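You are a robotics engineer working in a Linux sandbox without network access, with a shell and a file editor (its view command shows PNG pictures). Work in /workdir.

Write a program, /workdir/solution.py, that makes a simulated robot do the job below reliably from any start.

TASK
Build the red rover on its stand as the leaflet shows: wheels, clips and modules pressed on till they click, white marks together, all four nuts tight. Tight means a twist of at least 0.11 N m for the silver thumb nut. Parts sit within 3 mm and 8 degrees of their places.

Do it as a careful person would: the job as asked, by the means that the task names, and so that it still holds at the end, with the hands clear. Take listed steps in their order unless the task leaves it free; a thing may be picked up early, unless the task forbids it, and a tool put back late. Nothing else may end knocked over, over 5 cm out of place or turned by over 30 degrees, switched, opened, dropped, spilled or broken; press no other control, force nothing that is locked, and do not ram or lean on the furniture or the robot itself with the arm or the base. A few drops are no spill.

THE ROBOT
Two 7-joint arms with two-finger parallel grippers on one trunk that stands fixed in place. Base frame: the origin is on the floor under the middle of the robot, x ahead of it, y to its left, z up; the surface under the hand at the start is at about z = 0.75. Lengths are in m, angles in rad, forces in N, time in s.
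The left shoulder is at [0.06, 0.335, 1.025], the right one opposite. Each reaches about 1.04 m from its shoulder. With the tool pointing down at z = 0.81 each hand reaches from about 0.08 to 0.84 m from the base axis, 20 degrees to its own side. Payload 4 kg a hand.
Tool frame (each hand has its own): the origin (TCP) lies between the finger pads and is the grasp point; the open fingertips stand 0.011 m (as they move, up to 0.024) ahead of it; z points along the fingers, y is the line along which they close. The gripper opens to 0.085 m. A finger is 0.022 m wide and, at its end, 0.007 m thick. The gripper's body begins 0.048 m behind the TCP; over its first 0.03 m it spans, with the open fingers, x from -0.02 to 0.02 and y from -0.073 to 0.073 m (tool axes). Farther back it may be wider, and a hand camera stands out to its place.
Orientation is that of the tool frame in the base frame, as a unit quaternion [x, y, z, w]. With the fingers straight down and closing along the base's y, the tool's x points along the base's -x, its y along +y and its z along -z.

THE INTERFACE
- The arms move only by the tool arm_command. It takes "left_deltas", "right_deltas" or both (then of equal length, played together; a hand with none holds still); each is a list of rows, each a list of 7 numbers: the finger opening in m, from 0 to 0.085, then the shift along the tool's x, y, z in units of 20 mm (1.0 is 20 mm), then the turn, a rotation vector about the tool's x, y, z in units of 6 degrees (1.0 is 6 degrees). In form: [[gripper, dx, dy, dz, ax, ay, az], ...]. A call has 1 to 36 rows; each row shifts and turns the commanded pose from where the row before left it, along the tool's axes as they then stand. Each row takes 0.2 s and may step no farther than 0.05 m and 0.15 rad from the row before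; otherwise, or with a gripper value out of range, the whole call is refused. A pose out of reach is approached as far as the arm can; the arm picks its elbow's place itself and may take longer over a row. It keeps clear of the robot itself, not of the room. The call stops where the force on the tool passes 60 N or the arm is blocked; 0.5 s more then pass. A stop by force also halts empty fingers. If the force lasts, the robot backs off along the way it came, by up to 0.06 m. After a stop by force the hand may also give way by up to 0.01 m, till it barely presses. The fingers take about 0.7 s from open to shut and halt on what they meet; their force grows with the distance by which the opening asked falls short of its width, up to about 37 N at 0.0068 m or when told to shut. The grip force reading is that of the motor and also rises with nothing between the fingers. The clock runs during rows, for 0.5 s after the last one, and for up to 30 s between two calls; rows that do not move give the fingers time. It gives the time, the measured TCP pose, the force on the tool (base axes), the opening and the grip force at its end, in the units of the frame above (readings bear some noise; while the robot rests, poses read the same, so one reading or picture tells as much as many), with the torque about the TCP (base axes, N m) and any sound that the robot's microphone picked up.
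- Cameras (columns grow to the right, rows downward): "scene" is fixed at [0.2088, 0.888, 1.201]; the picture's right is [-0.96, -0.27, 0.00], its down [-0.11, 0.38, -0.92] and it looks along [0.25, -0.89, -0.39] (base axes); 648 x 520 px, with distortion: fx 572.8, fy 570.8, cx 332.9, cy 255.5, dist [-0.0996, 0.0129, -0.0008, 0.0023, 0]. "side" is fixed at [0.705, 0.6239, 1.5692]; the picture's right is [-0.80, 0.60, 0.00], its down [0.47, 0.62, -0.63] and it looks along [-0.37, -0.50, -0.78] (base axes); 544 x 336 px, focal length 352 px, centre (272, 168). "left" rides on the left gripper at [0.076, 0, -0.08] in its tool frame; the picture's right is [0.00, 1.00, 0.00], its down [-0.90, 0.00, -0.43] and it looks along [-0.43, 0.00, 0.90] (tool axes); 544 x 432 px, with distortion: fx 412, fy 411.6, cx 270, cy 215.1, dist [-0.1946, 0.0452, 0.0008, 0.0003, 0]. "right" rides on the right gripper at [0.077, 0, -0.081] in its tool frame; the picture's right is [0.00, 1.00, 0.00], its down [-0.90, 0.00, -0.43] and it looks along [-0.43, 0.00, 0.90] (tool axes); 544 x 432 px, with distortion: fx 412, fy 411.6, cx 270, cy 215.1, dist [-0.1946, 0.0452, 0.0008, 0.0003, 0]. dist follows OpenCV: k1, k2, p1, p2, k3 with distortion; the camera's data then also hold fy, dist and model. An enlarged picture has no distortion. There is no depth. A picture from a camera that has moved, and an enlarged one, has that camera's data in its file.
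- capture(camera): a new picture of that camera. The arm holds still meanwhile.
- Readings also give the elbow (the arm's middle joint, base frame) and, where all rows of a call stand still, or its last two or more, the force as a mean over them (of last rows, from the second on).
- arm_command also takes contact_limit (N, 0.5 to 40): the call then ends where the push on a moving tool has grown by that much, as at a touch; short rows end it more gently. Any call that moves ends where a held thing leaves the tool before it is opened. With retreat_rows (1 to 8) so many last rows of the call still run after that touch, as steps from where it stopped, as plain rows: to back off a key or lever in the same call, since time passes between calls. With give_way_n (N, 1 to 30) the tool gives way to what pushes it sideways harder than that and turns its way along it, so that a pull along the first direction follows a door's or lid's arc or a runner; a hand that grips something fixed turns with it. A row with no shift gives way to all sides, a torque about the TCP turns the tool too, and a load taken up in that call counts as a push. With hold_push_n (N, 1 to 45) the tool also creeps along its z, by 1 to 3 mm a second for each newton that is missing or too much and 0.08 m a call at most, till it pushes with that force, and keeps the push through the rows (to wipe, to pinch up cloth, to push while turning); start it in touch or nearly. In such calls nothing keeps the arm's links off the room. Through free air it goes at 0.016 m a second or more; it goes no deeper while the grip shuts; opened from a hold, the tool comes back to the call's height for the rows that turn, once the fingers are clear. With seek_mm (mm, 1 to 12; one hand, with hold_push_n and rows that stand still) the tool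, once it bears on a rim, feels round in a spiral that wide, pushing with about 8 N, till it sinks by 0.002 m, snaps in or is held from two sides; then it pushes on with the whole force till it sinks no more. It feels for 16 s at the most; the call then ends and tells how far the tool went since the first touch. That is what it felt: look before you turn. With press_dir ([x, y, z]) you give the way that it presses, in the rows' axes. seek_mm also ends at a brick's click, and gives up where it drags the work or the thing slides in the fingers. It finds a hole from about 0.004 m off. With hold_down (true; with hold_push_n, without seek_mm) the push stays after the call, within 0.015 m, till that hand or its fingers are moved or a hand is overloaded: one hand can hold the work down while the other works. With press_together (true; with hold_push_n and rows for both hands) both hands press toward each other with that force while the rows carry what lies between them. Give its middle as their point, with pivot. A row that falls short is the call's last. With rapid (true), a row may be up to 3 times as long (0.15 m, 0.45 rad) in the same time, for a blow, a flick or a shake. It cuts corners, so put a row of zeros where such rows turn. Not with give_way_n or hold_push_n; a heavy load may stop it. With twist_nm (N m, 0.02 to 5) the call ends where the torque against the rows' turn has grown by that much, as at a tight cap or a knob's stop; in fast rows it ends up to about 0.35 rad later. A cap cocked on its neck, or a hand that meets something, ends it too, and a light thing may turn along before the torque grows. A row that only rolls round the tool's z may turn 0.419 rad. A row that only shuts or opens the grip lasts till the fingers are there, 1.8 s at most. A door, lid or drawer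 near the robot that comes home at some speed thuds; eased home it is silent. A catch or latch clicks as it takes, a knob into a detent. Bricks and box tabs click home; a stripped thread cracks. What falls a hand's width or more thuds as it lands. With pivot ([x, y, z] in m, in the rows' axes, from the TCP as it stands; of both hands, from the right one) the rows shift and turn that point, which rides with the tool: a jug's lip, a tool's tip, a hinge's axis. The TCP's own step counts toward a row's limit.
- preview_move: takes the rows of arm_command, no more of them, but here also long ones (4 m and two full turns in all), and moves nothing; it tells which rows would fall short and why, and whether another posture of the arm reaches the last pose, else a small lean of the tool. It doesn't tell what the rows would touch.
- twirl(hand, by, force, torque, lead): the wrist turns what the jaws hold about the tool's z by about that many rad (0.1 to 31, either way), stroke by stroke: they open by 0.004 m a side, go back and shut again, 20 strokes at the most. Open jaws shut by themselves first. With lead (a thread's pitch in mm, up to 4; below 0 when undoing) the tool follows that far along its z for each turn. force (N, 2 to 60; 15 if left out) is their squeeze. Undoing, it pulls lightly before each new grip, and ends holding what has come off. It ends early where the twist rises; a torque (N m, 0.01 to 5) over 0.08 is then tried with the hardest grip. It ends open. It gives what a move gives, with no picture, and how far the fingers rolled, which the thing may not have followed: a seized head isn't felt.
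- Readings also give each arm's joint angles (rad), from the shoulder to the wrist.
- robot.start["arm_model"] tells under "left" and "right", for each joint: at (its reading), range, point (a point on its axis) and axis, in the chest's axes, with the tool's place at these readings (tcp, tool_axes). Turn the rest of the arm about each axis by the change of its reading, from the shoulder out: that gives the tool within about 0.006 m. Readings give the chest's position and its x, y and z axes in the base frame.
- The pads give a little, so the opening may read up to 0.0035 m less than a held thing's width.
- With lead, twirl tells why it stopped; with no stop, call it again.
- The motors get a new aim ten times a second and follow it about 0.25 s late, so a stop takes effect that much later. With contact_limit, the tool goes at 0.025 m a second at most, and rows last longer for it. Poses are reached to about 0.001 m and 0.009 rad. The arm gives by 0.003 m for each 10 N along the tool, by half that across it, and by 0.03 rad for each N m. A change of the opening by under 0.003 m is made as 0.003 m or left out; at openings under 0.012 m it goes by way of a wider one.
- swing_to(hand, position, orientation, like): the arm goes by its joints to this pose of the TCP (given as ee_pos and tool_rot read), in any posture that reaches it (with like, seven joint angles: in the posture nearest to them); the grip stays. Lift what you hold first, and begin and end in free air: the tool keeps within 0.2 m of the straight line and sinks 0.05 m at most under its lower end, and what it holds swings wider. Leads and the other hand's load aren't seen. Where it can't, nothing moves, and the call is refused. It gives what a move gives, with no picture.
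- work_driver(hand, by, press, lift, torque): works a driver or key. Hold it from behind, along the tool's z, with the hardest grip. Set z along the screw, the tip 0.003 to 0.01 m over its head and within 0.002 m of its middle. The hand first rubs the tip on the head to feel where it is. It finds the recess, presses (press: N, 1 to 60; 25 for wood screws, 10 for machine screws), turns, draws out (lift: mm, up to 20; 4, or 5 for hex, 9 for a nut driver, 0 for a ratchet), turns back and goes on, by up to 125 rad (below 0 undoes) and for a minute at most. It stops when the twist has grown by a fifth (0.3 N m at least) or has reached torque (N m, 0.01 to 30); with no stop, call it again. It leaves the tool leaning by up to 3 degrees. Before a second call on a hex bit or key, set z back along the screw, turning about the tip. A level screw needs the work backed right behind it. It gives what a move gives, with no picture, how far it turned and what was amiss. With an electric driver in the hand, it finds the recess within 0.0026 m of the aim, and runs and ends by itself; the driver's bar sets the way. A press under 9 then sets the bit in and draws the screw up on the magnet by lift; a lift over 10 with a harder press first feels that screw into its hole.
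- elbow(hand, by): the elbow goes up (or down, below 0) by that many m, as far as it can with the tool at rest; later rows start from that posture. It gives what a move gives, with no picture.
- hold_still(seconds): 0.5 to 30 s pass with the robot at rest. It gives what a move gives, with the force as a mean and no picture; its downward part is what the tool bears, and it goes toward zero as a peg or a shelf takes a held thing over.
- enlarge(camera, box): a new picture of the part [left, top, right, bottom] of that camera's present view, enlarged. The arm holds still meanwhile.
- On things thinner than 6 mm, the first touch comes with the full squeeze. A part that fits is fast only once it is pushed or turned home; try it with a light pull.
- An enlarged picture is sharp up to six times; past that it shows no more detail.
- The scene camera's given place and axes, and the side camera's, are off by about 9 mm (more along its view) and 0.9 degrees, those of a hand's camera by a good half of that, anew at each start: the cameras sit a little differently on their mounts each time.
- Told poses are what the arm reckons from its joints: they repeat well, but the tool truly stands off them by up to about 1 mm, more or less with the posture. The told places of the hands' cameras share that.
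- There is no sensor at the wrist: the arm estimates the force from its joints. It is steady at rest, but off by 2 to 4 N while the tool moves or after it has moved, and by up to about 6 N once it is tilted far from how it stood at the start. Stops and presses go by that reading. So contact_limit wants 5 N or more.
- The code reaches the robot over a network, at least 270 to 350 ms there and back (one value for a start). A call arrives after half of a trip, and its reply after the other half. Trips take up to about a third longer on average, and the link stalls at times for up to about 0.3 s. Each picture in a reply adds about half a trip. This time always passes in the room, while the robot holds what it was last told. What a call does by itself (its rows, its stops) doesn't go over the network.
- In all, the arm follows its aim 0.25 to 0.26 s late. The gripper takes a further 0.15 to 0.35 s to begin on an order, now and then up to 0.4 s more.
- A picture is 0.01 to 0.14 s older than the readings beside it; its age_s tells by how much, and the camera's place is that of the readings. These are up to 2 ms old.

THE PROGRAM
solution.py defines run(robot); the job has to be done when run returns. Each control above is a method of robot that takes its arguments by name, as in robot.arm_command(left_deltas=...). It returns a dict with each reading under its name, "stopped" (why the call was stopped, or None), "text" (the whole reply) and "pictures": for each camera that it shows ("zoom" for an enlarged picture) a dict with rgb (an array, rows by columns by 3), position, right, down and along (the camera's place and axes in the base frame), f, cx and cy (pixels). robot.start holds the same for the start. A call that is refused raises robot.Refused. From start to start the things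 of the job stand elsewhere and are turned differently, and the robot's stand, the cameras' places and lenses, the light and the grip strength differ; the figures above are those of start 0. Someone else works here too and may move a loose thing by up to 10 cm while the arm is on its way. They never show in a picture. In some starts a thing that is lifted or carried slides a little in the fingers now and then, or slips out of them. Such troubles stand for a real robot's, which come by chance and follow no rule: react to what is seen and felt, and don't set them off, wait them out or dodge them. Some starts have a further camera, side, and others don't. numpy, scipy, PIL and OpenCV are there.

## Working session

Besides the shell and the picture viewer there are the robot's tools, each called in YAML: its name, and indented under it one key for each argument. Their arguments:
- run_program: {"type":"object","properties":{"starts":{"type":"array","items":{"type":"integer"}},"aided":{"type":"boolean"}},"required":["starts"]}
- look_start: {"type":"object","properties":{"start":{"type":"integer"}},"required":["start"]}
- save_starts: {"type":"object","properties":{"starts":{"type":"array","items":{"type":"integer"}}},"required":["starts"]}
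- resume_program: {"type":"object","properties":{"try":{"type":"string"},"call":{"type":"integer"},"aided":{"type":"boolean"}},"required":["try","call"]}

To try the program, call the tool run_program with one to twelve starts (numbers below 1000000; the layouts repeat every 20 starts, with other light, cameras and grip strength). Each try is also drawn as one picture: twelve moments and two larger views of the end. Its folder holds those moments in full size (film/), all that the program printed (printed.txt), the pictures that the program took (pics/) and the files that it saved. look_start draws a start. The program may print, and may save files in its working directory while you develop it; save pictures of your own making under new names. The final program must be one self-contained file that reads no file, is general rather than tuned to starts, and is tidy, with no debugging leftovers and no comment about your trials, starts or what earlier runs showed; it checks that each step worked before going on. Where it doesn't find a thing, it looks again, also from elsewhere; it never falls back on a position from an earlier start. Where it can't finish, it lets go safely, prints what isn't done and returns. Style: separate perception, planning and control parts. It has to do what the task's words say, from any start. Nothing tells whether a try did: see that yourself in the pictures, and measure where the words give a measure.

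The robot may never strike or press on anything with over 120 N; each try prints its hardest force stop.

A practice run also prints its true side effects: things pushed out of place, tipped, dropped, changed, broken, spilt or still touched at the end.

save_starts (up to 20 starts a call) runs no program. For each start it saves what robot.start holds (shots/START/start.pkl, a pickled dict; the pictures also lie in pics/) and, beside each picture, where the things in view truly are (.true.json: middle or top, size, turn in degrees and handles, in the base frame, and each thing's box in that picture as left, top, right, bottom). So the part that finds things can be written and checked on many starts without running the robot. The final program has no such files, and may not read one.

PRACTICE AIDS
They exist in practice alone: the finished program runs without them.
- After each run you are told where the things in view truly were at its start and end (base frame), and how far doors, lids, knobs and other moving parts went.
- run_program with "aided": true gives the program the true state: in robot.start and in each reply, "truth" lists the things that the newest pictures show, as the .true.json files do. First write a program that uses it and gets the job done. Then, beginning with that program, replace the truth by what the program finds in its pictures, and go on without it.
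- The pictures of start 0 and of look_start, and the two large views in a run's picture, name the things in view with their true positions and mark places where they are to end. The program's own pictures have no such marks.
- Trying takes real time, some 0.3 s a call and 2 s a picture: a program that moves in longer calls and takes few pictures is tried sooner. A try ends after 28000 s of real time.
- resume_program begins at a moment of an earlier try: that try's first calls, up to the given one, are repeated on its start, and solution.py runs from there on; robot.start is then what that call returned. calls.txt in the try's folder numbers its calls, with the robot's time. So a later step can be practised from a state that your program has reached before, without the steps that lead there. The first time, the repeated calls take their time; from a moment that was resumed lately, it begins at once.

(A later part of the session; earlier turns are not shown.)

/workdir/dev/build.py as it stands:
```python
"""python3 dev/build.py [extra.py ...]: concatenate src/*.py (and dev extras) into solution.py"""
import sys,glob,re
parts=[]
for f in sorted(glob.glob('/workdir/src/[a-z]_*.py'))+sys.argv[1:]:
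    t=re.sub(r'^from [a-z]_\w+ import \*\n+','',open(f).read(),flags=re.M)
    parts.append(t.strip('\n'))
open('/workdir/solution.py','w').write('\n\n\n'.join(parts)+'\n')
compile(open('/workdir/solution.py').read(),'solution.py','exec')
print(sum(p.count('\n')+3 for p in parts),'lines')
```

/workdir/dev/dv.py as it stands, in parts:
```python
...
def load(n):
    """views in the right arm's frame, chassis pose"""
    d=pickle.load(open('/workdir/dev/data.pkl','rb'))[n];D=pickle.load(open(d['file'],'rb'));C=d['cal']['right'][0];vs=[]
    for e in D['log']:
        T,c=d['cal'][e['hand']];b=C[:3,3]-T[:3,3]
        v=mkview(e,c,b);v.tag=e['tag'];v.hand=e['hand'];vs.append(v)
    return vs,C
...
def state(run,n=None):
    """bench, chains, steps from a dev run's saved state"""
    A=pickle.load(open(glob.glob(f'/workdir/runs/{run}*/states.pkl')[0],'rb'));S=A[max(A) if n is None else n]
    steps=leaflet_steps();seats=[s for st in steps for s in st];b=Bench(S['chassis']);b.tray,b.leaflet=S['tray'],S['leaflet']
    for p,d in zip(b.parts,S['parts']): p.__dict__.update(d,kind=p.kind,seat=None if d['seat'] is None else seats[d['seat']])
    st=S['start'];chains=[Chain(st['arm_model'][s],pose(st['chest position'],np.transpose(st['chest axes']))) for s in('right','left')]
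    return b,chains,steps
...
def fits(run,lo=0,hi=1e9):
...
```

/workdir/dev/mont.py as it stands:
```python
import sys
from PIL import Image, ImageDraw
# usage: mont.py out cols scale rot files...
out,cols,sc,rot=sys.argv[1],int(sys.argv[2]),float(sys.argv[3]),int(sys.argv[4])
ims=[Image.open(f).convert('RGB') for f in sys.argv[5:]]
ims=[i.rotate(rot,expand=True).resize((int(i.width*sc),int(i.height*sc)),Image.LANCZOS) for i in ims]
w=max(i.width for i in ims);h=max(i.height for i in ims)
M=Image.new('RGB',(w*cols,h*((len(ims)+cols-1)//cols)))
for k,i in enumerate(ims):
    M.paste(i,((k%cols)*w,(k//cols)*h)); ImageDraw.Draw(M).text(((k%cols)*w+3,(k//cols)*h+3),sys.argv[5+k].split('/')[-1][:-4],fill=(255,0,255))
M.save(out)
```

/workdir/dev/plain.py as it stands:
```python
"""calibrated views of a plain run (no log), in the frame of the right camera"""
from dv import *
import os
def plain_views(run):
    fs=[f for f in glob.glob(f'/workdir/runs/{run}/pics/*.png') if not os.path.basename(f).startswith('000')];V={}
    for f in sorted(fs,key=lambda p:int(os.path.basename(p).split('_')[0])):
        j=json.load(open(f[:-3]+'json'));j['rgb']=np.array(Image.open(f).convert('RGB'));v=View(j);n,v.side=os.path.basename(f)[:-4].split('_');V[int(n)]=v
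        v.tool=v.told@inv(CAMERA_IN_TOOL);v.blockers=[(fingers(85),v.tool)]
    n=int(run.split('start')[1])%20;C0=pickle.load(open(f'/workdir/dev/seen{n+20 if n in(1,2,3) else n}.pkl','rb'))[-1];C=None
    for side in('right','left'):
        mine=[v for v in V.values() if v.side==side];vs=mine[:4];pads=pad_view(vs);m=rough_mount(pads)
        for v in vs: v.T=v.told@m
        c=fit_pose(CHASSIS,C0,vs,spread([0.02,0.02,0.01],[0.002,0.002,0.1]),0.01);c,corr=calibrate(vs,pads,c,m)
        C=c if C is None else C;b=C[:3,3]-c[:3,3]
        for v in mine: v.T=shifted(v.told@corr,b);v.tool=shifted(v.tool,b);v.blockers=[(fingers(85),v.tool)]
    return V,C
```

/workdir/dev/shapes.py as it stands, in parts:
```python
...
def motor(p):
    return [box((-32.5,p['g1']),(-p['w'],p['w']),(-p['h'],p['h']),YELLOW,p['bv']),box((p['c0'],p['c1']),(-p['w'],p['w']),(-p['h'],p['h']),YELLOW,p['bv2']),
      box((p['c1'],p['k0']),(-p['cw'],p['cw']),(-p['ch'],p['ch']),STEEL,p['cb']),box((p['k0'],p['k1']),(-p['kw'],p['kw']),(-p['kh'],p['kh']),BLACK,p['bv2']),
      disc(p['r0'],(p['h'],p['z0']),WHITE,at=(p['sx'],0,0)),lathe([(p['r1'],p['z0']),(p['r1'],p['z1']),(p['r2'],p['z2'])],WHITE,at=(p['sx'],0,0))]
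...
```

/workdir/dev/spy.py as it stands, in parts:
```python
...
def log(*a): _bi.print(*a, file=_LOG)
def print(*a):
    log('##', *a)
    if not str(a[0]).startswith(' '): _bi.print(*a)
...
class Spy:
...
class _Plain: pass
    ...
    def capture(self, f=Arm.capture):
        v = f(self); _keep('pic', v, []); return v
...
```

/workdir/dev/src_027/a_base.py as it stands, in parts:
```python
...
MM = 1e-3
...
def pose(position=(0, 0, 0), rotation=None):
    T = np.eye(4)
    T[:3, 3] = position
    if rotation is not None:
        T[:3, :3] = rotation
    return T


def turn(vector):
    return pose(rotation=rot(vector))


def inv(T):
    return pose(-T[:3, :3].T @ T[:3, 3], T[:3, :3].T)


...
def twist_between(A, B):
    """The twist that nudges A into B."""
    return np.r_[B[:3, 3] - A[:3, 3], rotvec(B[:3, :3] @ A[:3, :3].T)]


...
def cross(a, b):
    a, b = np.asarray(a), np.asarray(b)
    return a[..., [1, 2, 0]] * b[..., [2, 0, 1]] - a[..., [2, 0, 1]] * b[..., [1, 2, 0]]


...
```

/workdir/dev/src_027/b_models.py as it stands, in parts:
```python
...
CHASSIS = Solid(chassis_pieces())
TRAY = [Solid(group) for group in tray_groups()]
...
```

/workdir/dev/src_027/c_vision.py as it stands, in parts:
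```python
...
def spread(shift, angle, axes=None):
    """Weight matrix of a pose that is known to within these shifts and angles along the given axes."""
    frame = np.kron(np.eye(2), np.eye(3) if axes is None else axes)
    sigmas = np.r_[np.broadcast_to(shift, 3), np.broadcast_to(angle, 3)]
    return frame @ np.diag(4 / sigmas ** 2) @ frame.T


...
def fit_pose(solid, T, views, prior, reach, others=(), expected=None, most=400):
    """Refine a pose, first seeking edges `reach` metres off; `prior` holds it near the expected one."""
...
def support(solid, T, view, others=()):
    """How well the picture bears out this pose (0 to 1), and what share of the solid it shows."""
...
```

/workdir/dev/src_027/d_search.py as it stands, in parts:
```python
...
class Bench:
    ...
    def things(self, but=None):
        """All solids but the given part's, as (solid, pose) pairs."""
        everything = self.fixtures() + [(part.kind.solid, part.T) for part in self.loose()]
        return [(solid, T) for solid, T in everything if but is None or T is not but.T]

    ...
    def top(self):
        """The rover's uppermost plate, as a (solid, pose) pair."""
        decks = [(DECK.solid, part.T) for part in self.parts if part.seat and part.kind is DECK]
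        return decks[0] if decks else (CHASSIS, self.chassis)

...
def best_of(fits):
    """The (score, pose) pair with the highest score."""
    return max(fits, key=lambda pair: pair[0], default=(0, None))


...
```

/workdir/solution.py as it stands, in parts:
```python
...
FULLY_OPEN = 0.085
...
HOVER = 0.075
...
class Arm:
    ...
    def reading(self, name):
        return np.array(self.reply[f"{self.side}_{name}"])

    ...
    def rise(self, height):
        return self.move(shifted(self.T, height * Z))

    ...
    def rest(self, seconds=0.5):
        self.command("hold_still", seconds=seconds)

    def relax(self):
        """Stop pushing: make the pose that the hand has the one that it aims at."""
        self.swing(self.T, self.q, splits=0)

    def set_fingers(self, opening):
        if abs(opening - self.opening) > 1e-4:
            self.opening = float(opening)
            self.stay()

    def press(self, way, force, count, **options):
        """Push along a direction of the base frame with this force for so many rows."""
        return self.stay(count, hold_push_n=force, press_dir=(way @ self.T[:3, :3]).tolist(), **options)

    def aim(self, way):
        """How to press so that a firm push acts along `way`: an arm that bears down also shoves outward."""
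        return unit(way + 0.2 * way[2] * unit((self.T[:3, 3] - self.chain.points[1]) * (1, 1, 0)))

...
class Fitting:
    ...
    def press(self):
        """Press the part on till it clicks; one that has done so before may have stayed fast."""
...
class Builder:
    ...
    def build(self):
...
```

View /workdir/view/a.png

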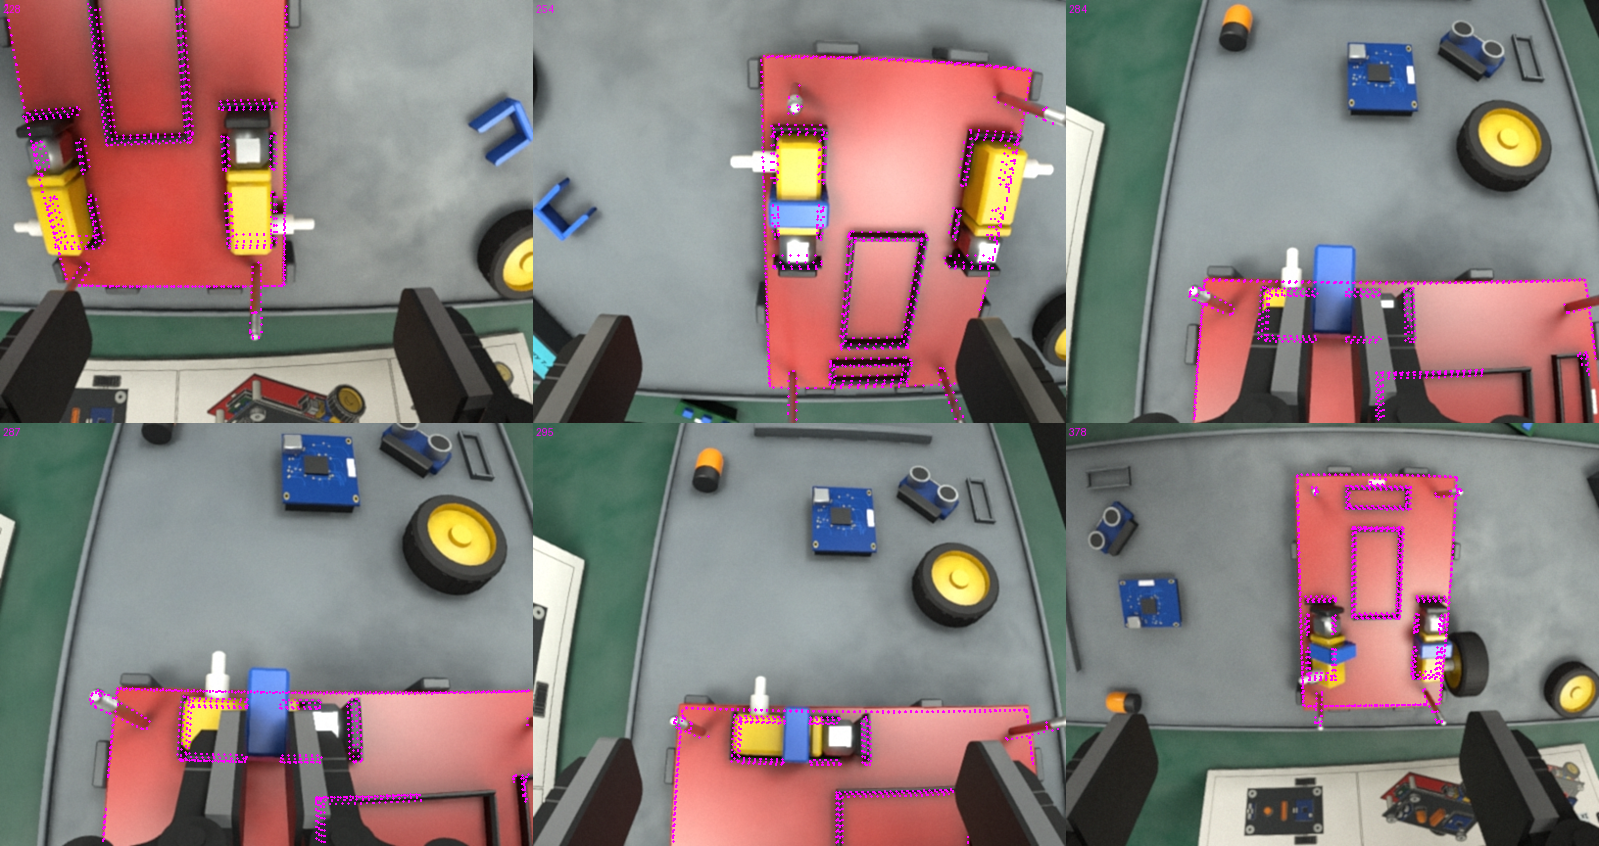

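```bash
cd /workdir/dev && export OMP_NUM_THREADS=1 && sed -n '/^def fits/,$p' dv.py; sed -n '/^class Bench/,/^class Terrain/p' ../src/d_search.py; sed -n '/^def tray/,/^def [a-su-z]/p;/^TRAY/p' ../src/b_models.py | head -40; ls ../runs/*/fits.pkl | wc -l
```

```text
def fits(run,lo=0,hi=1e9):
    out=[];rgb={};f=open(glob.glob(f'/workdir/runs/{run}*/fits.pkl')[0],'rb');raw=[]
    try:
        while 1:
            e=pickle.load(f);raw+=e if isinstance(e,list) else [e]
    except EOFError: pass
    for tag,n,d,items in raw:
        if not lo<=n<=hi: continue
        if d['rgb'] is None: d['rgb']=rgb[n]
        elif d['rgb'].ndim<3: d['rgb']=rgb[n]=cv2.imdecode(d['rgb'],1)
        v=View.__new__(View);v.__dict__.update(d);v.blockers=[(fingers(o),T) for o,T in d['blockers']]
        out.append((tag,n,v,[(KINDS[k],T) for k,T in items]))
    return out
def survey(run):
    """survey views (corrected), and the first saved state"""
    d=glob.glob(f'/workdir/runs/{run}*')[0];A=pickle.load(open(d+'/states.pkl','rb'));S=A[min(A)]
    side={int(l.split()[0]):l.split()[2] for l in open(d+'/log.txt') if ' captu ' in l}
    views=[];count={'R':0,'L':0}
    for tag,n,v,_ in fits(run,0,min(A)):
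        if tag!='pic': continue
        a=S['arms']['RL'.index(side[n])];count[side[n]]+=1
        if count[side[n]]<=4: v.T=shifted(v.told@a['correction'],a['bias'])
        views.append(v)
    b,ch,steps=state(run,min(A));return views,b,ch
class Bench:
    """What is known to stand on the bench, and where."""

    def __init__(self, chassis):
        self.chassis = self.tray = chassis
        self.leaflet = None
        self.parts = [Part(kind) for kind, count in KIT.items() for _ in range(count)]
        self.letdowns = []

    def ground(self, points):
        """The height of the tray's floor or the bench under these points."""
        local = np.abs(apply(inv(self.tray), points)[..., :2])
        return self.tray[2, 3] + MM * np.where((local < np.array(TRAY_HALF) * MM).all(-1), TRAY_LEVEL, BENCH_LEVEL)

    def fixtures(self):
        return [(CHASSIS, self.chassis), *((solid, self.tray) for solid in TRAY),
                *([] if self.leaflet is None else [(LEAFLET, self.leaflet)]),
                *((part.kind.solid, part.T) for part in self.parts if part.seat)]

    def loose(self, but=None):
        return [part for part in self.parts if part.T is not None and not part.seat and part is not but]

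    def things(self, but=None):
        """All solids but the given part's, as (solid, pose) pairs."""
        everything = self.fixtures() + [(part.kind.solid, part.T) for part in self.loose()]
        return [(solid, T) for solid, T in everything if but is None or T is not but.T]

    def tall_things(self):
        return [(solid, T) for solid, T in self.things() if solid not in TRAY]

    def top(self):
        """The rover's uppermost plate, as a (solid, pose) pair."""
        decks = [(DECK.solid, part.T) for part in self.parts if part.seat and part.kind is DECK]
        return decks[0] if decks else (CHASSIS, self.chassis)

    def shift_tray(self, motion):
        """Move the tray with all that is on it."""
        for part in self.parts:
            if part.seat or (part.T is not None and self.off_tray(part.middle) == 0):
                part.T = motion @ part.T
        self.chassis = self.tray = motion @ self.chassis

    def off_tray(self, point):
        return np.linalg.norm(np.maximum(np.abs(apply(inv(self.tray), point)[:2]) - np.array(TRAY_HALF) * MM, 0))

    def doubt(self, kind, T):
        """How much less a find counts for lying far out, or where and as such a part was wrongly taken to lie."""
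        middle = apply(T, kind.solid.middle)
        errors = [other for sort, other in self.letdowns
                  if sort is kind and np.linalg.norm(middle - apply(other, kind.solid.middle)) < 0.012]
        return (0.12 * ramp(self.off_tray(middle), 0.09, 0.2) + (apply(inv(self.tray), middle)[0] > BENCH_FRONT * MM)
                + sum(0.04 + 0.08 * (kind.tipped(T, other) < 0.3) for other in errors))

    def filling(self, seat):
        return next((part for part in self.parts if part.seat is seat), None)

    def place_of(self, seat):
        """The pose that a part is to have in this seat."""
        base = self.filling(seat.on).T @ inv(seat.on.T) if seat.on else self.chassis
        return base @ seat.T

    def nearest_place(self, seat, T):
        """Of the part's like turns in this seat, the one that is nearest to T."""
        return min(self.place_of(seat) @ seat.kind.twins, key=lambda place: gap_between(place, T)[1])

    def has_entered(self, seat, T):
        """Whether a part at T stands in this seat, if only some of the way."""
        place, way = self.nearest_place(seat, T), self.chassis[:3, :3] @ seat.way
        rest = place[:3, 3] - T[:3, 3]
        return (np.linalg.norm(cross(rest, way)) < 4 * MM and rest @ way < seat.depth + MM
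                and gap_between(place, T)[1] < 0.35)

    def lattice(self, step, level=None):
        """Points all over the place where parts may lie, on the ground or at a given height."""
        xs, ys = np.arange(-0.35 + step / 2, 0.19, step), np.arange(-0.595 + step / 2, 0.595, step)
        points = apply(self.tray, np.stack(np.meshgrid(xs, ys, 0, indexing="ij"), -1)[:, :, 0])
        points[..., 2] = self.ground(points) if level is None else level
        return points

    def lies_level(self, kind, T):
        """The pose laid flat on the ground, if nothing is near that could prop the part up; else None."""
        rest = min(kind.rests, key=lambda rest: kind.tipped(T, rest))
        up = min((rest @ twin for twin in kind.twins), key=lambda R: -R[2, :3] @ T[2, :3])[2, :3]
        if not kind.fold and abs(up[2]) < 0.99:
            up = np.r_[unit(T[2, :2] + 1e-9) * np.linalg.norm(up[:2]), up[2]]
        R = Rotation.align_vectors([Z], [T[:3, :3] @ up])[0].as_matrix() @ T[:3, :3]
        middle = apply(T, kind.solid.middle)
        flat = pose(middle - R @ kind.solid.middle, R)
        flat[2, 3] += self.ground(middle) - apply(flat, kind.solid.vertices)[:, 2].min()
        lifted = shifted(flat, 0.5 * MM * Z)
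        propped = np.ptp(self.ground(apply(flat, kind.solid.vertices))) > 0 or any(
            clearance(kind.solid, lifted, solid, where, MM) < 0.5 * MM for solid, where in self.fixtures())
        return None if propped or kind.tipped(T, rest) > 0.2 or abs(flat[2, 3] - T[2, 3]) > 0.005 else flat


class Terrain:
TRAY_HALF, TRAY_LEVEL, BENCH_LEVEL, BENCH_FRONT, STAND_FRONT = (140, 420), -25.4, -30.4, 183, 49
def tray_groups():
    """The tray's rim, rails, pegs and holder and the stand, in the frame of the chassis."""
    (x, y), floor = TRAY_HALF, TRAY_LEVEL
    rims = [[box(*spans, (BENCH_LEVEL, floor + 4), GREY)] for s in (-1, 1)
            for spans in (((s * (x - 3), s * x), (-y, y)), ((-x, x), (s * (y - 3), s * y)))]
    rails = [box((-75, 75), (at - 4, at + 4), (floor, floor + 11), GREY) for at in (295, 365)]
    pegs = [disc(2.4, (floor, floor + 11), BLACK, at=(*at, 0), sides=8)
            for at in itertools.product((-100.5, -48.5), (-335, -285))]
    holder = [(points + (0, 232, floor), paint) for points, paint in socket(107.6, 6, 19, 2, 4, (0.5, 0.5), GREY)]
    stand = [box((-100, 100), (-63, 63), (floor, -4), BLACK)]
    for s in (-1, 1):
        stand += [box((s * 100.5, s * 107), span, (floor, -1), BLACK) for span in ((-41, -19), (19, 41))]
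        stand += [box(span, (s * 63.5, s * 69), (floor, -1), BLACK) for span in ((-99, -81), (31, 49))]
    return [*rims, rails, pegs, holder, stand]


def leaflet_pieces():
TRAY = [Solid(group) for group in tray_groups()]
TRAY_FLOOR = Solid([box(*((-half, half) for half in TRAY_HALF), (BENCH_LEVEL, TRAY_LEVEL), GREY)])
72
```

save_starts:
  starts: [124,137]

```text
shots/124: start.pkl, pics/000_scene.true.json, pics/000_right.true.json, pics/000_left.true.json, pics/000_side.true.json
shots/137: start.pkl, pics/000_scene.true.json, pics/000_right.true.json, pics/000_left.true.json, pics/000_side.true.json
```

```bash
cd /workdir/dev && export OMP_NUM_THREADS=1 && cat > t60.py <<'EOF'
"""scan inspection pictures of logged runs for a chassis that rides on the stand's lips"""
from dv import *
def tilts(C):
    for axis,edge in ((X,63*Y),(X,-63*Y),(Y,100*X),(Y,-100*X)):
        P=pose(edge*MM);ang=np.sign(cross(axis,-edge)[2])*4/(2*np.linalg.norm(edge))
        yield C@P@turn(ang*axis)@inv(P)
for d in sys.argv[1:]:
    run=d.split('/')[-1];A=pickle.load(open(d+'/states.pkl','rb'));keys=sorted(A);out=[];cnt=0
    for tag,n,v,items in fits(run):
        if tag!='inspect': continue
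        later=[k for k in keys if k>=n]
        if not later: continue
        b,_,steps=state(run,later[0])
        if b.top()[0] is not CHASSIS: break
        oth=[(s,T) for s,T in b.things() if s is not CHASSIS and s not in TRAY];C=b.chassis
        def fit(T0,prior): T=fit_pose(CHASSIS,T0,[v],prior,2*MM,oth,most=400);return support(CHASSIS,T,v,oth)[0],T
        s0,T0=fit(C,spread([2*MM,2*MM,.6*MM],[.002,.002,.006]));s,T=best_of(fit(t,spread([2*MM,2*MM,.6*MM],[.006,.006,.006])) for t in tilts(C));cnt+=1
        if s>s0+.03: out.append(f"{n} {items[0][0].name} {s0:.2f}->{s:.2f} {np.round(twist_between(C,T)*1e3,0)[2:5]}")
    print(run,cnt,' | '.join(out),flush=True)
EOF
ls -d ../runs/02[246]_* | while read d; do [ -f $d/states.pkl ] && echo $d; done > /tmp/l.txt; wc -l /tmp/l.txt; time (cat /tmp/l.txt | timeout 560 xargs -P2 -n3 python3 t60.py)
```

```text
35 /tmp/l.txt
022_start35 12 
022_start32 23 299 wheel 0.49->0.53 [  2.   0. -14.]
022_start36 15 
022_start33 13 213 clip 0.46->0.51 [ 2. -2. 15.] | 408 spacer 0.58->0.61 [ 2.  0. 17.]
022_start37 14 389 line sensor 0.54->0.62 [  2.  -1. -16.]
022_start34 12 
022_start39 16 127 motor 0.52->0.56 [  2.   1. -10.] | 273 wheel 0.58->0.63 [  2.   1. -11.] | 385 spacer 0.58->0.66 [ 2.  1. 18.]
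022_start43 17 212 clip 0.57->0.61 [ 2.  0. 12.] | 495 battery 0.34->0.41 [ 2.  1. 19.] | 542 battery 0.34->0.39 [ 2.  0. 19.] | 589 battery 0.36->0.42 [  2. -31.   1.] | 636 battery 0.35->0.40 [ 2.  0. 19.] | 683 battery 0.34->0.40 [ 2. -0. 19.]
022_start41 14 110 motor 0.58->0.63 [ 2.  0. -9.] | 266 wheel 0.54->0.59 [  2.  -1. -12.]
022_start44 12 202 clip 0.52->0.58 [ 2. -1. 12.]
024_start31 19 91 motor 0.51->0.59 [  2.  -0. -11.] | 157 motor 0.49->0.53 [ 2. -0. -5.] | 198 clip 0.56->0.59 [  2.   0. -11.] | 276 wheel 0.50->0.59 [  2.  -0. -13.] | 662 spacer 0.35->0.62 [  2.   0. -17.]
022_start42 31 198 clip 0.56->0.62 [ 2. -1. 13.]
024_start35 18 124 motor 0.49->0.54 [  2.   0. -19.]
024_start32 18 
024_start36 18 
024_start33 21 
024_start34 15 
024_start37 26 214 clip 0.48->0.52 [  2.   1. -12.]
024_start39 18 
024_start43 21 459 spacer 0.45->0.49 [ 2.  0. 19.] | 459 spacer 0.45->0.49 [ 2.  0. 19.] | 528 spacer 0.53->0.60 [  2. -31.  -1.]
024_start41 17 352 spacer 0.56->0.60 [ 2. -0. 18.]
024_start44 19 217 clip 0.58->0.62 [ 2. -1. 12.]
024_start42 14 196 clip 0.55->0.61 [ 2. -1. 12.] | 460 spacer 0.40->0.61 [ 2. 29.  0.]
026_start100 18 
026_start104 22 174 clip 0.56->0.60 [  2.   1. -12.] | 468 spacer 0.50->0.55 [  2. -31.  -0.] | 468 spacer 0.50->0.55 [  2. -31.  -0.] | 468 spacer 0.50->0.55 [  2. -31.  -0.]
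026_start107 18 
026_start105 17 89 motor 0.52->0.56 [  2.  -1. -11.]
026_start108 18 463 wheel 0.27->0.43 [ 2.  0. 20.]
026_start106 22 129 motor 0.49->0.53 [ 2.  1. 18.] | 586 line sensor 0.55->0.58 [  2.   1. -17.] | 712 spacer 0.57->0.61 [ 2. 30.  0.]
026_start110 16 285 wheel 0.46->0.54 [ 2. -1. 10.] | 376 spacer 0.38->0.46 [  2.   0. -20.] | 376 spacer 0.38->0.46 [  2.   0. -20.] | 376 spacer 0.38->0.46 [  2.   0. -20.] | 376 spacer 0.38->0.46 [  2.   0. -20.]
026_start109 29 
026_start112 19 543 spacer 0.54->0.59 [ 2. -0. 18.]
026_start118 16 198 clip 0.61->0.64 [  2.  -0. -13.]
026_start113 17 301 clip 0.30->0.36 [ 2.  0. 20.] | 319 clip 0.34->0.39 [  2. -31.  -0.] | 337 clip 0.36->0.41 [ 2. -0. 20.] | 373 clip 0.34->0.37 [ 2. -0. 20.] | 391 clip 0.40->0.43 [ 2. 31.  1.] | 427 clip 0.31->0.40 [ 2.  0. 20.] | 445 clip 0.39->0.45 [ 2.  0. 20.] | 463 clip 0.34->0.39 [ 2.  0. 20.]
026_start119 19 
real	1m48.916s
user	3m17.591s
sys	0m10.726s
```

```bash
cd /workdir/dev && export OMP_NUM_THREADS=1 && cat > t61.py <<'EOF'
from dv import *
def tilts(C):
    yield C
    for axis,edge in ((X,63*Y),(X,-63*Y),(Y,100*X),(Y,-100*X)):
        P=pose(edge*MM);ang=np.sign(cross(axis,-edge)[2])*4/(2*np.linalg.norm(edge))
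        yield C@P@turn(ang*axis)@inv(P)
run,lo,hi=sys.argv[1],int(sys.argv[2]),int(sys.argv[3]);A=pickle.load(open(glob.glob(f'/workdir/runs/{run}*/states.pkl')[0],'rb'));keys=sorted(A);out=[]
for tag,n,v,items in fits(run,lo,hi):
    if tag!='pic': continue
    b,_,steps=state(run,max(k for k in keys if k<=n));oth=[(s,T) for s,T in b.things() if s is not CHASSIS and s not in TRAY];C=b.chassis
    def fit(T0,prior): T=fit_pose(CHASSIS,T0,[v],prior,3*MM,oth,most=400);return support(CHASSIS,T,v,oth)[0],T
    s0,T0=fit(C,spread([2*MM,2*MM,.6*MM],[.002,.002,.006]));s,T=best_of(fit(t,spread(2*MM,.02)) for t in tilts(C))
    if s>.3: out.append(f"{n}: {s0:.2f}->{s:.2f} {np.round(twist_between(C,T)*1e3,0).astype(int)}".replace('  ',' ').replace('  ',' '))
print(run,' | '.join(out))
EOF
(python3 t61.py 024_start31 600 720; python3 t61.py 024_start42 400 540; python3 t61.py 022_start43 400 560) > /tmp/a.out & (python3 t61.py 026_start108 380 500; python3 t61.py 026_start113 200 350; python3 t61.py 026_start110 330 400) > /tmp/b.out; wait; cat /tmp/a.out /tmp/b.out
```

```text
024_start31 649: 0.58->0.62 [ 2 0 1 4 -2 -2] | 652: 0.47->0.54 [ 2 0 1 4 -1 -1] | 662: 0.54->0.66 [ 2 0 1 4 -2 -1] | 685: 0.52->0.56 [ 0 0 2 33 -2 -1] | 697: 0.44->0.43 [ 1 0 0 -5 -1 2] | 700: 0.47->0.46 [ 1 1 2 -2 22 -9]
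024_start42 405: 0.54->0.60 [ 1 0 1 15 2 0] | 420: 0.60->0.62 [ 1 0 1 -5 -2 1] | 423: 0.59->0.64 [ 1 0 1 -8 -2 1] | 432: 0.58->0.62 [ 1 0 1 -7 -1 -1] | 447: 0.65->0.69 [ 1 1 0 1 -6 3] | 450: 0.54->0.58 [ 1 1 2 19 -2 1] | 460: 0.61->0.64 [ 2 1 1 1 -2 4] | 465: 0.52->0.57 [ 1 0 0 -4 4 3] | 468: 0.45->0.50 [ 1 0 2 -29 3 0] | 477: 0.59->0.59 [ 1 1 0 2 -1 1] | 480: 0.55->0.55 [ 2 1 0 -1 0 1] | 489: 0.57->0.60 [ 1 1 3 27 6 6] | 492: 0.59->0.61 [1 1 0 9 4 2] | 496: 0.57->0.58 [ 2 -1 0 2 1 2] | 499: 0.55->0.54 [ 2 0 1 -5 11 -8] | 508: 0.51->0.52 [ 1 0 2 -33 3 -4] | 511: 0.65->0.66 [ 1 0 0 -1 -4 4] | 515: 0.54->0.63 [ 2 -1 1 -14 1 -4] | 532: 0.50->0.53 [ 1 0 2 -27 -6 -5]
022_start43 401: 0.51->0.50 [ 2 0 0 5 -2 1] | 404: 0.47->0.47 [ 1 0 0 1 -1 3] | 407: 0.51->0.54 [ 2 0 2 -1 -15 6] | 416: 0.38->0.41 [ 1 0 2 1 20 1] | 419: 0.45->0.45 [ 1 0 2 4 16 3] | 424: 0.38->0.37 [ 2 -1 1 6 -10 0] | 427: 0.50->0.50 [ 2 -1 0 -1 -2 -2] | 436: 0.53->0.57 [ 2 0 2 -29 3 -5] | 439: 0.51->0.51 [2 0 0 0 1 0] | 442: 0.54->0.53 [ 2 0 1 -1 0 2] | 445: 0.46->0.46 [ 3 0 0 4 -7 2] | 448: 0.47->0.47 [ 2 -1 -1 2 1 1] | 452: 0.51->0.51 [ 2 0 1 -2 -11 2] | 455: 0.54->0.55 [ 2 0 2 25 -2 4] | 464: 0.47->0.48 [ 1 0 2 0 21 3] | 467: 0.45->0.45 [1 0 0 5 8 3] | 471: 0.37->0.37 [ 2 -1 0 4 -5 1] | 474: 0.47->0.47 [ 2 -2 1 -1 -1 -4] | 483: 0.56->0.61 [ 2 0 2 -29 1 -5] | 486: 0.52->0.51 [ 2 0 0 -2 1 0] | 489: 0.54->0.54 [ 2 0 1 -1 2 2] | 492: 0.46->0.46 [ 3 0 0 2 -3 0] | 495: 0.48->0.47 [ 2 -1 -1 2 -4 2] | 499: 0.52->0.52 [ 1 0 -1 -1 1 2] | 502: 0.55->0.54 [ 2 0 1 2 -17 5] | 511: 0.43->0.47 [ 1 0 2 0 20 3] | 514: 0.45->0.45 [ 1 0 2 19 7 4] | 518: 0.39->0.39 [ 3 -1 1 6 -11 1] | 521: 0.44->0.48 [ 3 -1 2 -4 12 -10] | 530: 0.54->0.59 [ 1 0 2 -29 3 -5] | 533: 0.51->0.51 [ 2 0 0 1 -1 1] | 536: 0.54->0.54 [ 2 0 1 -1 0 1] | 539: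 0.44->0.45 [ 3 0 0 2 -1 0] | 542: 0.46->0.46 [ 2 -1 0 3 0 1] | 546: 0.51->0.51 [ 1 0 -1 -1 1 3] | 549: 0.55->0.55 [2 0 1 5 4 7] | 558: 0.43->0.47 [ 1 0 2 0 21 3]
026_start108 389: 0.34->0.52 [ 2 0 1 9 -2 -7] | 399: 0.35->0.47 [ 2 -1 1 6 -4 -9] | 409: 0.33->0.46 [ 2 -1 1 10 -7 -10] | 419: 0.35->0.46 [ 2 -1 0 11 -9 -11] | 457: 0.66->0.64 [ 1 -2 1 3 3 -4] | 460: 0.68->0.68 [ 2 -1 1 5 0 -5] | 463: 0.51->0.54 [ 2 -2 2 22 -1 -3] | 466: 0.66->0.63 [ 2 -2 1 2 5 -4] | 469: 0.64->0.64 [ 2 -2 1 6 1 -6] | 472: 0.41->0.45 [ 2 -2 2 -2 -22 7] | 475: 0.68->0.68 [ 2 -1 -1 -6 -1 -4] | 478: 0.57->0.57 [ 1 0 0 1 1 -1] | 487: 0.51->0.57 [ 1 0 2 29 11 1] | 490: 0.64->0.65 [ 1 -2 2 -3 10 -6] | 495: 0.51->0.51 [ 2 -2 0 0 -3 -5] | 498: 0.36->0.47 [ 3 -1 2 25 -2 -5]
026_start113 207: 0.62->0.65 [ 0 0 0 -4 0 0] | 211: 0.45->0.60 [ 0 0 2 1 11 2] | 249: 0.58->0.58 [0 0 0 0 0 0] | 283: 0.59->0.59 [ 0 0 0 0 -1 1] | 301: 0.30->0.40 [ 1 0 1 28 4 -2] | 319: 0.35->0.41 [ 1 0 1 29 4 -2] | 337: 0.36->0.44 [ 1 0 1 28 4 -2]
026_start110 353: 0.62->0.61 [ 1 0 1 -2 -1 1] | 370: 0.54->0.54 [ 0 0 2 -2 -13 9] | 373: 0.52->0.54 [ 1 0 2 -1 -9 7] | 376: 0.38->0.49 [-1 0 2 31 -7 -9] | 398: 0.52->0.51 [ 1 0 0 -4 1 -1]
```

```bash
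cd /workdir && export OMP_NUM_THREADS=1
cat > dev/mkprobe.py <<'EOF'
"""mkprobe.py start extra.py : dev build whose extra defines probe(scout-less) with START merged in"""
import sys,subprocess,pickle,base64
st=pickle.load(open(f'/workdir/shots/{sys.argv[1]}/start.pkl','rb'));S={k:st[k] for k in('arm_model','chest position','chest axes')}
subprocess.run(['python3','/workdir/dev/build.py','/workdir/dev/spy.py',sys.argv[2]],check=True)
open('/workdir/solution.py','a').write(f'\nSTART0=_pk.loads(_b64.b64decode("{base64.b64encode(pickle.dumps(S)).decode()}"))\n')
EOF
cat > dev/p7.py <<'EOF'
def run(robot):
    global SPY
    SPY = Spy(robot, 253); log(robot.start['text'])
    SPY.start = {**robot.start, **START0}
    arm = Arm(SPY, 'left'); arm.opening = 0
    def pic(tag): log('-- pic', tag, 'tool', arm.T[:3, 3] / MM, arm.T[:3, 2] * 100, arm.T[:3, 1] * 100, 'torque', arm.reading('ft_torque')*10); SPY.capture(camera='left')
    pic('start')
    for force in (22, 34):
        if not arm.clicked: arm.press(arm.aim(-Z), force, 6); pic('pressed')
    arm.relax(); pic('relaxed')
    arm.set_fingers(0.020); pic('opened')
    arm.rise(HOVER); pic('risen')
    arm.set_fingers(FULLY_OPEN); arm.rest(); pic('open')
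EOF
python3 dev/mkprobe.py 124 dev/p7.py
```

```text
2853 lines
```

resume_program:
  try: "runs/027_start124"
  call: 253

```text
start 124: the program ran to its end; ended at 722 s after 14 calls; force stops 0; side effects: none; picture: runs/029_start124/film.png
truly, at the start (base frame, m): gear motor middle [0.487, -0.122, 0.775], turned -123.0 degrees; gear motor middle [0.437, 0.134, 0.775], turned -93.0 degrees; rover battery middle [0.321, 0.247, 0.766], turned -148.0 degrees; deck spacer middle [0.413, 0.278, 0.776], turned -13.0 degrees; deck spacer middle [0.455, 0.482, 0.771], turned -23.0 degrees; deck spacer middle [0.512, 0.429, 0.776], turned 58.0 degrees; deck spacer middle [0.605, 0.342, 0.771], turned 98.0 degrees; rover deck middle [0.433, -0.407, 0.773], turned 137.0 degrees; drive wheel middle [0.34, -0.13, 0.766], turned -90.0 degrees; drive wheel middle [0.504, 0.236, 0.766], turned -149.0 degrees; motor clip middle [0.273, -0.023, 0.766], turned 99.0 degrees; motor clip middle [0.426, 0.204, 0.761], turned 129.0 degrees; silver thumb nut middle [0.325, 0.378, 0.762], turned -165.0 degrees; silver thumb nut middle [0.28, 0.458, 0.757], turned 174.0 degrees; silver thumb nut middle [0.408, 0.418, 0.762], turned -154.0 degrees; silver thumb nut middle [0.521, 0.329, 0.762], turned -68.0 degrees
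truly, at the end (base frame, m): gear motor middle [0.443, 0.077, 0.792], turned -180.0 degrees; gear motor middle [0.443, -0.035, 0.792], turned -180.0 degrees; rover battery middle [0.321, 0.247, 0.766], turned -148.0 degrees; deck spacer middle [0.413, 0.278, 0.776], turned -13.0 degrees; deck spacer middle [0.455, 0.482, 0.771], turned -23.0 degrees; deck spacer middle [0.512, 0.429, 0.776], turned 58.0 degrees; deck spacer middle [0.605, 0.342, 0.771], turned 98.0 degrees; rover deck middle [0.433, -0.407, 0.773], turned 137.0 degrees; drive wheel middle [0.34, -0.13, 0.766], turned -90.0 degrees; drive wheel middle [0.504, 0.236, 0.766], turned -149.0 degrees; motor clip middle [0.446, 0.066, 0.795], turned -180.0 degrees; motor clip middle [0.45, -0.024, 0.797], turned 3.0 degrees; silver thumb nut middle [0.325, 0.378, 0.762], turned -165.0 degrees; silver thumb nut middle [0.28, 0.458, 0.757], turned 174.0 degrees; silver thumb nut middle [0.408, 0.418, 0.762], turned -154.0 degrees; silver thumb nut middle [0.521, 0.329, 0.762], turned -68.0 degrees
```

```bash
cd /workdir && cat runs/029_start124/log.txt | cut -c1-260 | grep -v "^right\|^chest"; ls runs/029_start124/pics | grep png; cat runs/029_start124/calls.txt | tail -16 | tr '\n' ';'; python3 dev/mont.py view/a.png 4 0.72 0 $(ls runs/029_start124/pics/*left.png | tail -7)
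```

```text
clock: 706.5
left_ee_pos: [0.4462, -0.0031, 0.85]
left_tool_rot: [0.656, -0.651, 0.266, 0.273]
left_wrist_force: [-0.5, 1.4, 0.2]
left_ft_torque: [-0.31, -0.13, -0.03]
left_grip_width: 0.012
left_grip_force: 46.7
left_joint angles: [0.257, 0.684, -0.04, 2.0, -1.351, 0.742, 2.456]
left_elbow: [0.318, 0.2679, 1.351]
left joints allow a turn about the tool's z of: [2.967, -5.585]
-- pic start tool [446.2  -3.1 850. ] [ -0.6 -70.5 -70.9] [-100.    -0.3    1.2] torque [-3.1 -1.3 -0.3]
254 captu L pic1   
255 arm_c L x6 op0 d[0 0 0] t709 p[443.8  -0.8 830. ] F[-1.8  1.4 20.2] w12.0 g47 {'hold_push_n': 22.0, 'press_dir': [-0.78, 0.14, 0.61]}  
-- pic pressed tool [443.8  -0.8 830. ] [ -0.3 -71.7 -69.7] [-100.     0.     0.4] torque [-4.2 -1.1  3.6]
256 captu L pic2   
257 arm_c L x6 op0 d[0 0 0] t712 p[444.4   0.2 829.2] F[-0.8  1.9 36.4] w12.0 g46 {'hold_push_n': 34.0, 'press_dir': [-0.79, 0.14, 0.59]}  
-- pic pressed tool [444.4   0.2 829.2] [  0.3 -72.7 -68.6] [-100.    -0.1   -0.3] torque [-5.3 -0.7  2.1]
258 captu L pic3   
259 swing L t713 p[444.    0.4 829.3] F[-2.7  0.2  2.1] w12.0 g47   
-- pic relaxed tool [444.    0.4 829.3] [  0.7 -72.8 -68.6] [-100.    -0.4   -0.6] torque [-1.1 -1.5  2.1]
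260 captu L pic4   
261 arm_c L x1 op20 d[0. 0. 0.] t715 p[444.1   0.4 829.3] F[-2.5  0.7  0.9] w20.0 g0   
-- pic opened tool [444.1   0.4 829.3] [  0.4 -72.8 -68.5] [-100.    -0.2   -0.4] torque [-1.  -1.2  2.4]
262 captu L pic5   
263 arm_c L x2 op20 d[ 54.6  -0.3 -51.4] t717 p[444.1   0.  904.5] F[-2.3  0.8 -0.5] w20.0 g0   
-- pic risen tool [444.1   0.  904.5] [  0.4 -72.8 -68.5] [-100.    -0.2   -0.4] torque [-3.3 -2.8  1. ]
264 captu L pic6   
265 arm_c L x1 op85 d[0. 0. 0.] t720 p[444.2   0.2 904. ] F[-2.5  0.9 -0.4] w84.8 g0   
-- pic open tool [444.2   0.2 904. ] [  0.4 -72.8 -68.5] [-100.    -0.2   -0.4] torque [-3.3 -2.9  1.1]
267 captu L pic7   
290_left.png
292_left.png
294_left.png
296_left.png
298_left.png
301_left.png
304_left.png
252 705.0 s capture;253 706.5 s arm_command;254 706.8 s capture;255 709.0 s arm_command;256 709.4 s capture;257 711.6 s arm_command;258 711.9 s capture;259 713.2 s swing_to;260 713.5 s capture;261 715.4 s arm_command;262 715.7 s capture;263 717.2 s arm_command;264 717.5 s capture;265 719.7 s arm_command;266 721.0 s hold_still;267 721.4 s capture;
```

View /workdir/view/a.png

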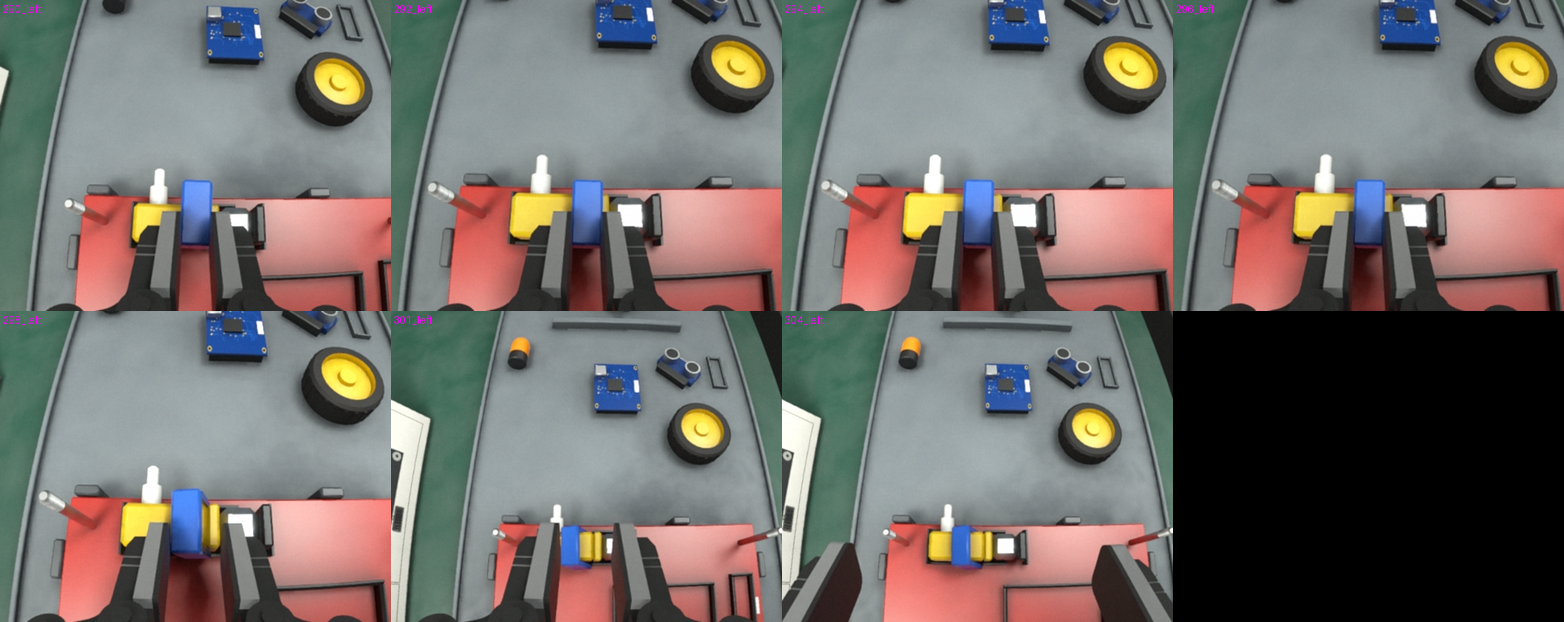

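```bash
cd /workdir && sed -i 's/Spy(robot, 253)/Spy(robot, 254)/; /for force in (22, 34):/d; /if not arm.clicked: arm.press/d' dev/p7.py && python3 dev/mkprobe.py 124 dev/p7.py
```

```text
2851 lines
```

resume_program:
  try: "runs/027_start124"
  call: 254

```text
start 124: the program ran to its end; ended at 718 s after 10 calls; force stops 0; side effects: none; picture: runs/030_start124/film.png
truly, at the start (base frame, m): gear motor middle [0.487, -0.122, 0.775], turned -123.0 degrees; gear motor middle [0.437, 0.134, 0.775], turned -93.0 degrees; rover battery middle [0.321, 0.247, 0.766], turned -148.0 degrees; deck spacer middle [0.413, 0.278, 0.776], turned -13.0 degrees; deck spacer middle [0.455, 0.482, 0.771], turned -23.0 degrees; deck spacer middle [0.512, 0.429, 0.776], turned 58.0 degrees; deck spacer middle [0.605, 0.342, 0.771], turned 98.0 degrees; rover deck middle [0.433, -0.407, 0.773], turned 137.0 degrees; drive wheel middle [0.34, -0.13, 0.766], turned -90.0 degrees; drive wheel middle [0.504, 0.236, 0.766], turned -149.0 degrees; motor clip middle [0.273, -0.023, 0.766], turned 99.0 degrees; motor clip middle [0.426, 0.204, 0.761], turned 129.0 degrees; silver thumb nut middle [0.325, 0.378, 0.762], turned -165.0 degrees; silver thumb nut middle [0.28, 0.458, 0.757], turned 174.0 degrees; silver thumb nut middle [0.408, 0.418, 0.762], turned -154.0 degrees; silver thumb nut middle [0.521, 0.329, 0.762], turned -68.0 degrees
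truly, at the end (base frame, m): gear motor middle [0.443, 0.075, 0.792], turned -180.0 degrees; gear motor middle [0.444, -0.037, 0.796], turned 179.0 degrees; rover battery middle [0.321, 0.247, 0.766], turned -148.0 degrees; deck spacer middle [0.413, 0.278, 0.776], turned -13.0 degrees; deck spacer middle [0.455, 0.482, 0.771], turned -23.0 degrees; deck spacer middle [0.512, 0.429, 0.776], turned 58.0 degrees; deck spacer middle [0.605, 0.342, 0.771], turned 98.0 degrees; rover deck middle [0.433, -0.407, 0.773], turned 137.0 degrees; drive wheel middle [0.34, -0.13, 0.766], turned -90.0 degrees; drive wheel middle [0.504, 0.236, 0.766], turned -149.0 degrees; motor clip middle [0.446, 0.065, 0.796], turned -179.0 degrees; motor clip middle [0.447, -0.027, 0.799], turned -1.0 degrees; silver thumb nut middle [0.325, 0.378, 0.762], turned -165.0 degrees; silver thumb nut middle [0.28, 0.458, 0.757], turned 174.0 degrees; silver thumb nut middle [0.408, 0.418, 0.762], turned -154.0 degrees; silver thumb nut middle [0.521, 0.329, 0.762], turned -68.0 degrees
```

```bash
cd /workdir && R=$(ls -d runs/*_start124 | tail -1) && echo $R && cat $R/log.txt | cut -c1-260 | grep -v "^right\|^chest\|captu"; python3 dev/mont.py view/a.png 3 0.9 0 $(ls $R/pics/*left.png | tail -5)
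```

```text
runs/030_start124
clock: 708.7
left_ee_pos: [0.4469, -0.0021, 0.8287]
left_tool_rot: [0.656, -0.65, 0.269, 0.273]
left_wrist_force: [-1.2, 1.4, -2.6]
left_ft_torque: [-0.37, -0.44, 0.09]
left_grip_width: 0.012
left_grip_force: 46.7
left_joint angles: [0.237, 0.737, -0.059, 2.009, -1.415, 0.721, 2.553]
left_elbow: [0.336, 0.2689, 1.337]
left joints allow a turn about the tool's z of: [0.524, -5.585]
heard: snap
stopped in row 1 (left hand): the force on the tool changed by as much as was asked; the commanded pose now lies on the row's line, as far along as the tool got
-- pic start tool [446.9  -2.1 828.7] [ -0.2 -70.8 -70.6] [-100.    -0.6    0.8] torque [-3.7 -4.4  0.9]
256 swing L t710 p[446.7  -3.1 828.5] F[-1.8  1.1 -1.5] w12.0 g46   
-- pic relaxed tool [446.7  -3.1 828.5] [ -0.  -71.  -70.4] [-100.    -0.4    0.5] torque [-1.8 -3.   0.6]
258 arm_c L x1 op20 d[0. 0. 0.] t712 p[447.   -2.8 828.4] F[-1.7  1.2 -0.1] w19.6 g0   
-- pic opened tool [447.   -2.8 828.4] [ -0.3 -70.8 -70.6] [-100.    -0.3    0.7] torque [-2.2 -2.1  0.8]
260 arm_c L x2 op20 d[ 53.1   0.6 -53. ] t714 p[446.9  -2.2 904.6] F[-2.1  0.7 -3. ] w19.6 g0   
-- pic risen tool [446.9  -2.2 904.6] [  0.  -70.6 -70.8] [-100.    -0.5    0.5] torque [-5.7 -0.8 -0.9]
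262 arm_c L x1 op85 d[0. 0. 0.] t716 p[446.7  -2.2 903.4] F[-2.   0.6 -3.1] w84.8 g0   
-- pic open tool [446.7  -2.2 903.4] [ -0.1 -70.7 -70.7] [-100.    -0.5    0.7] torque [-5.2 -1.6  1.4]
```

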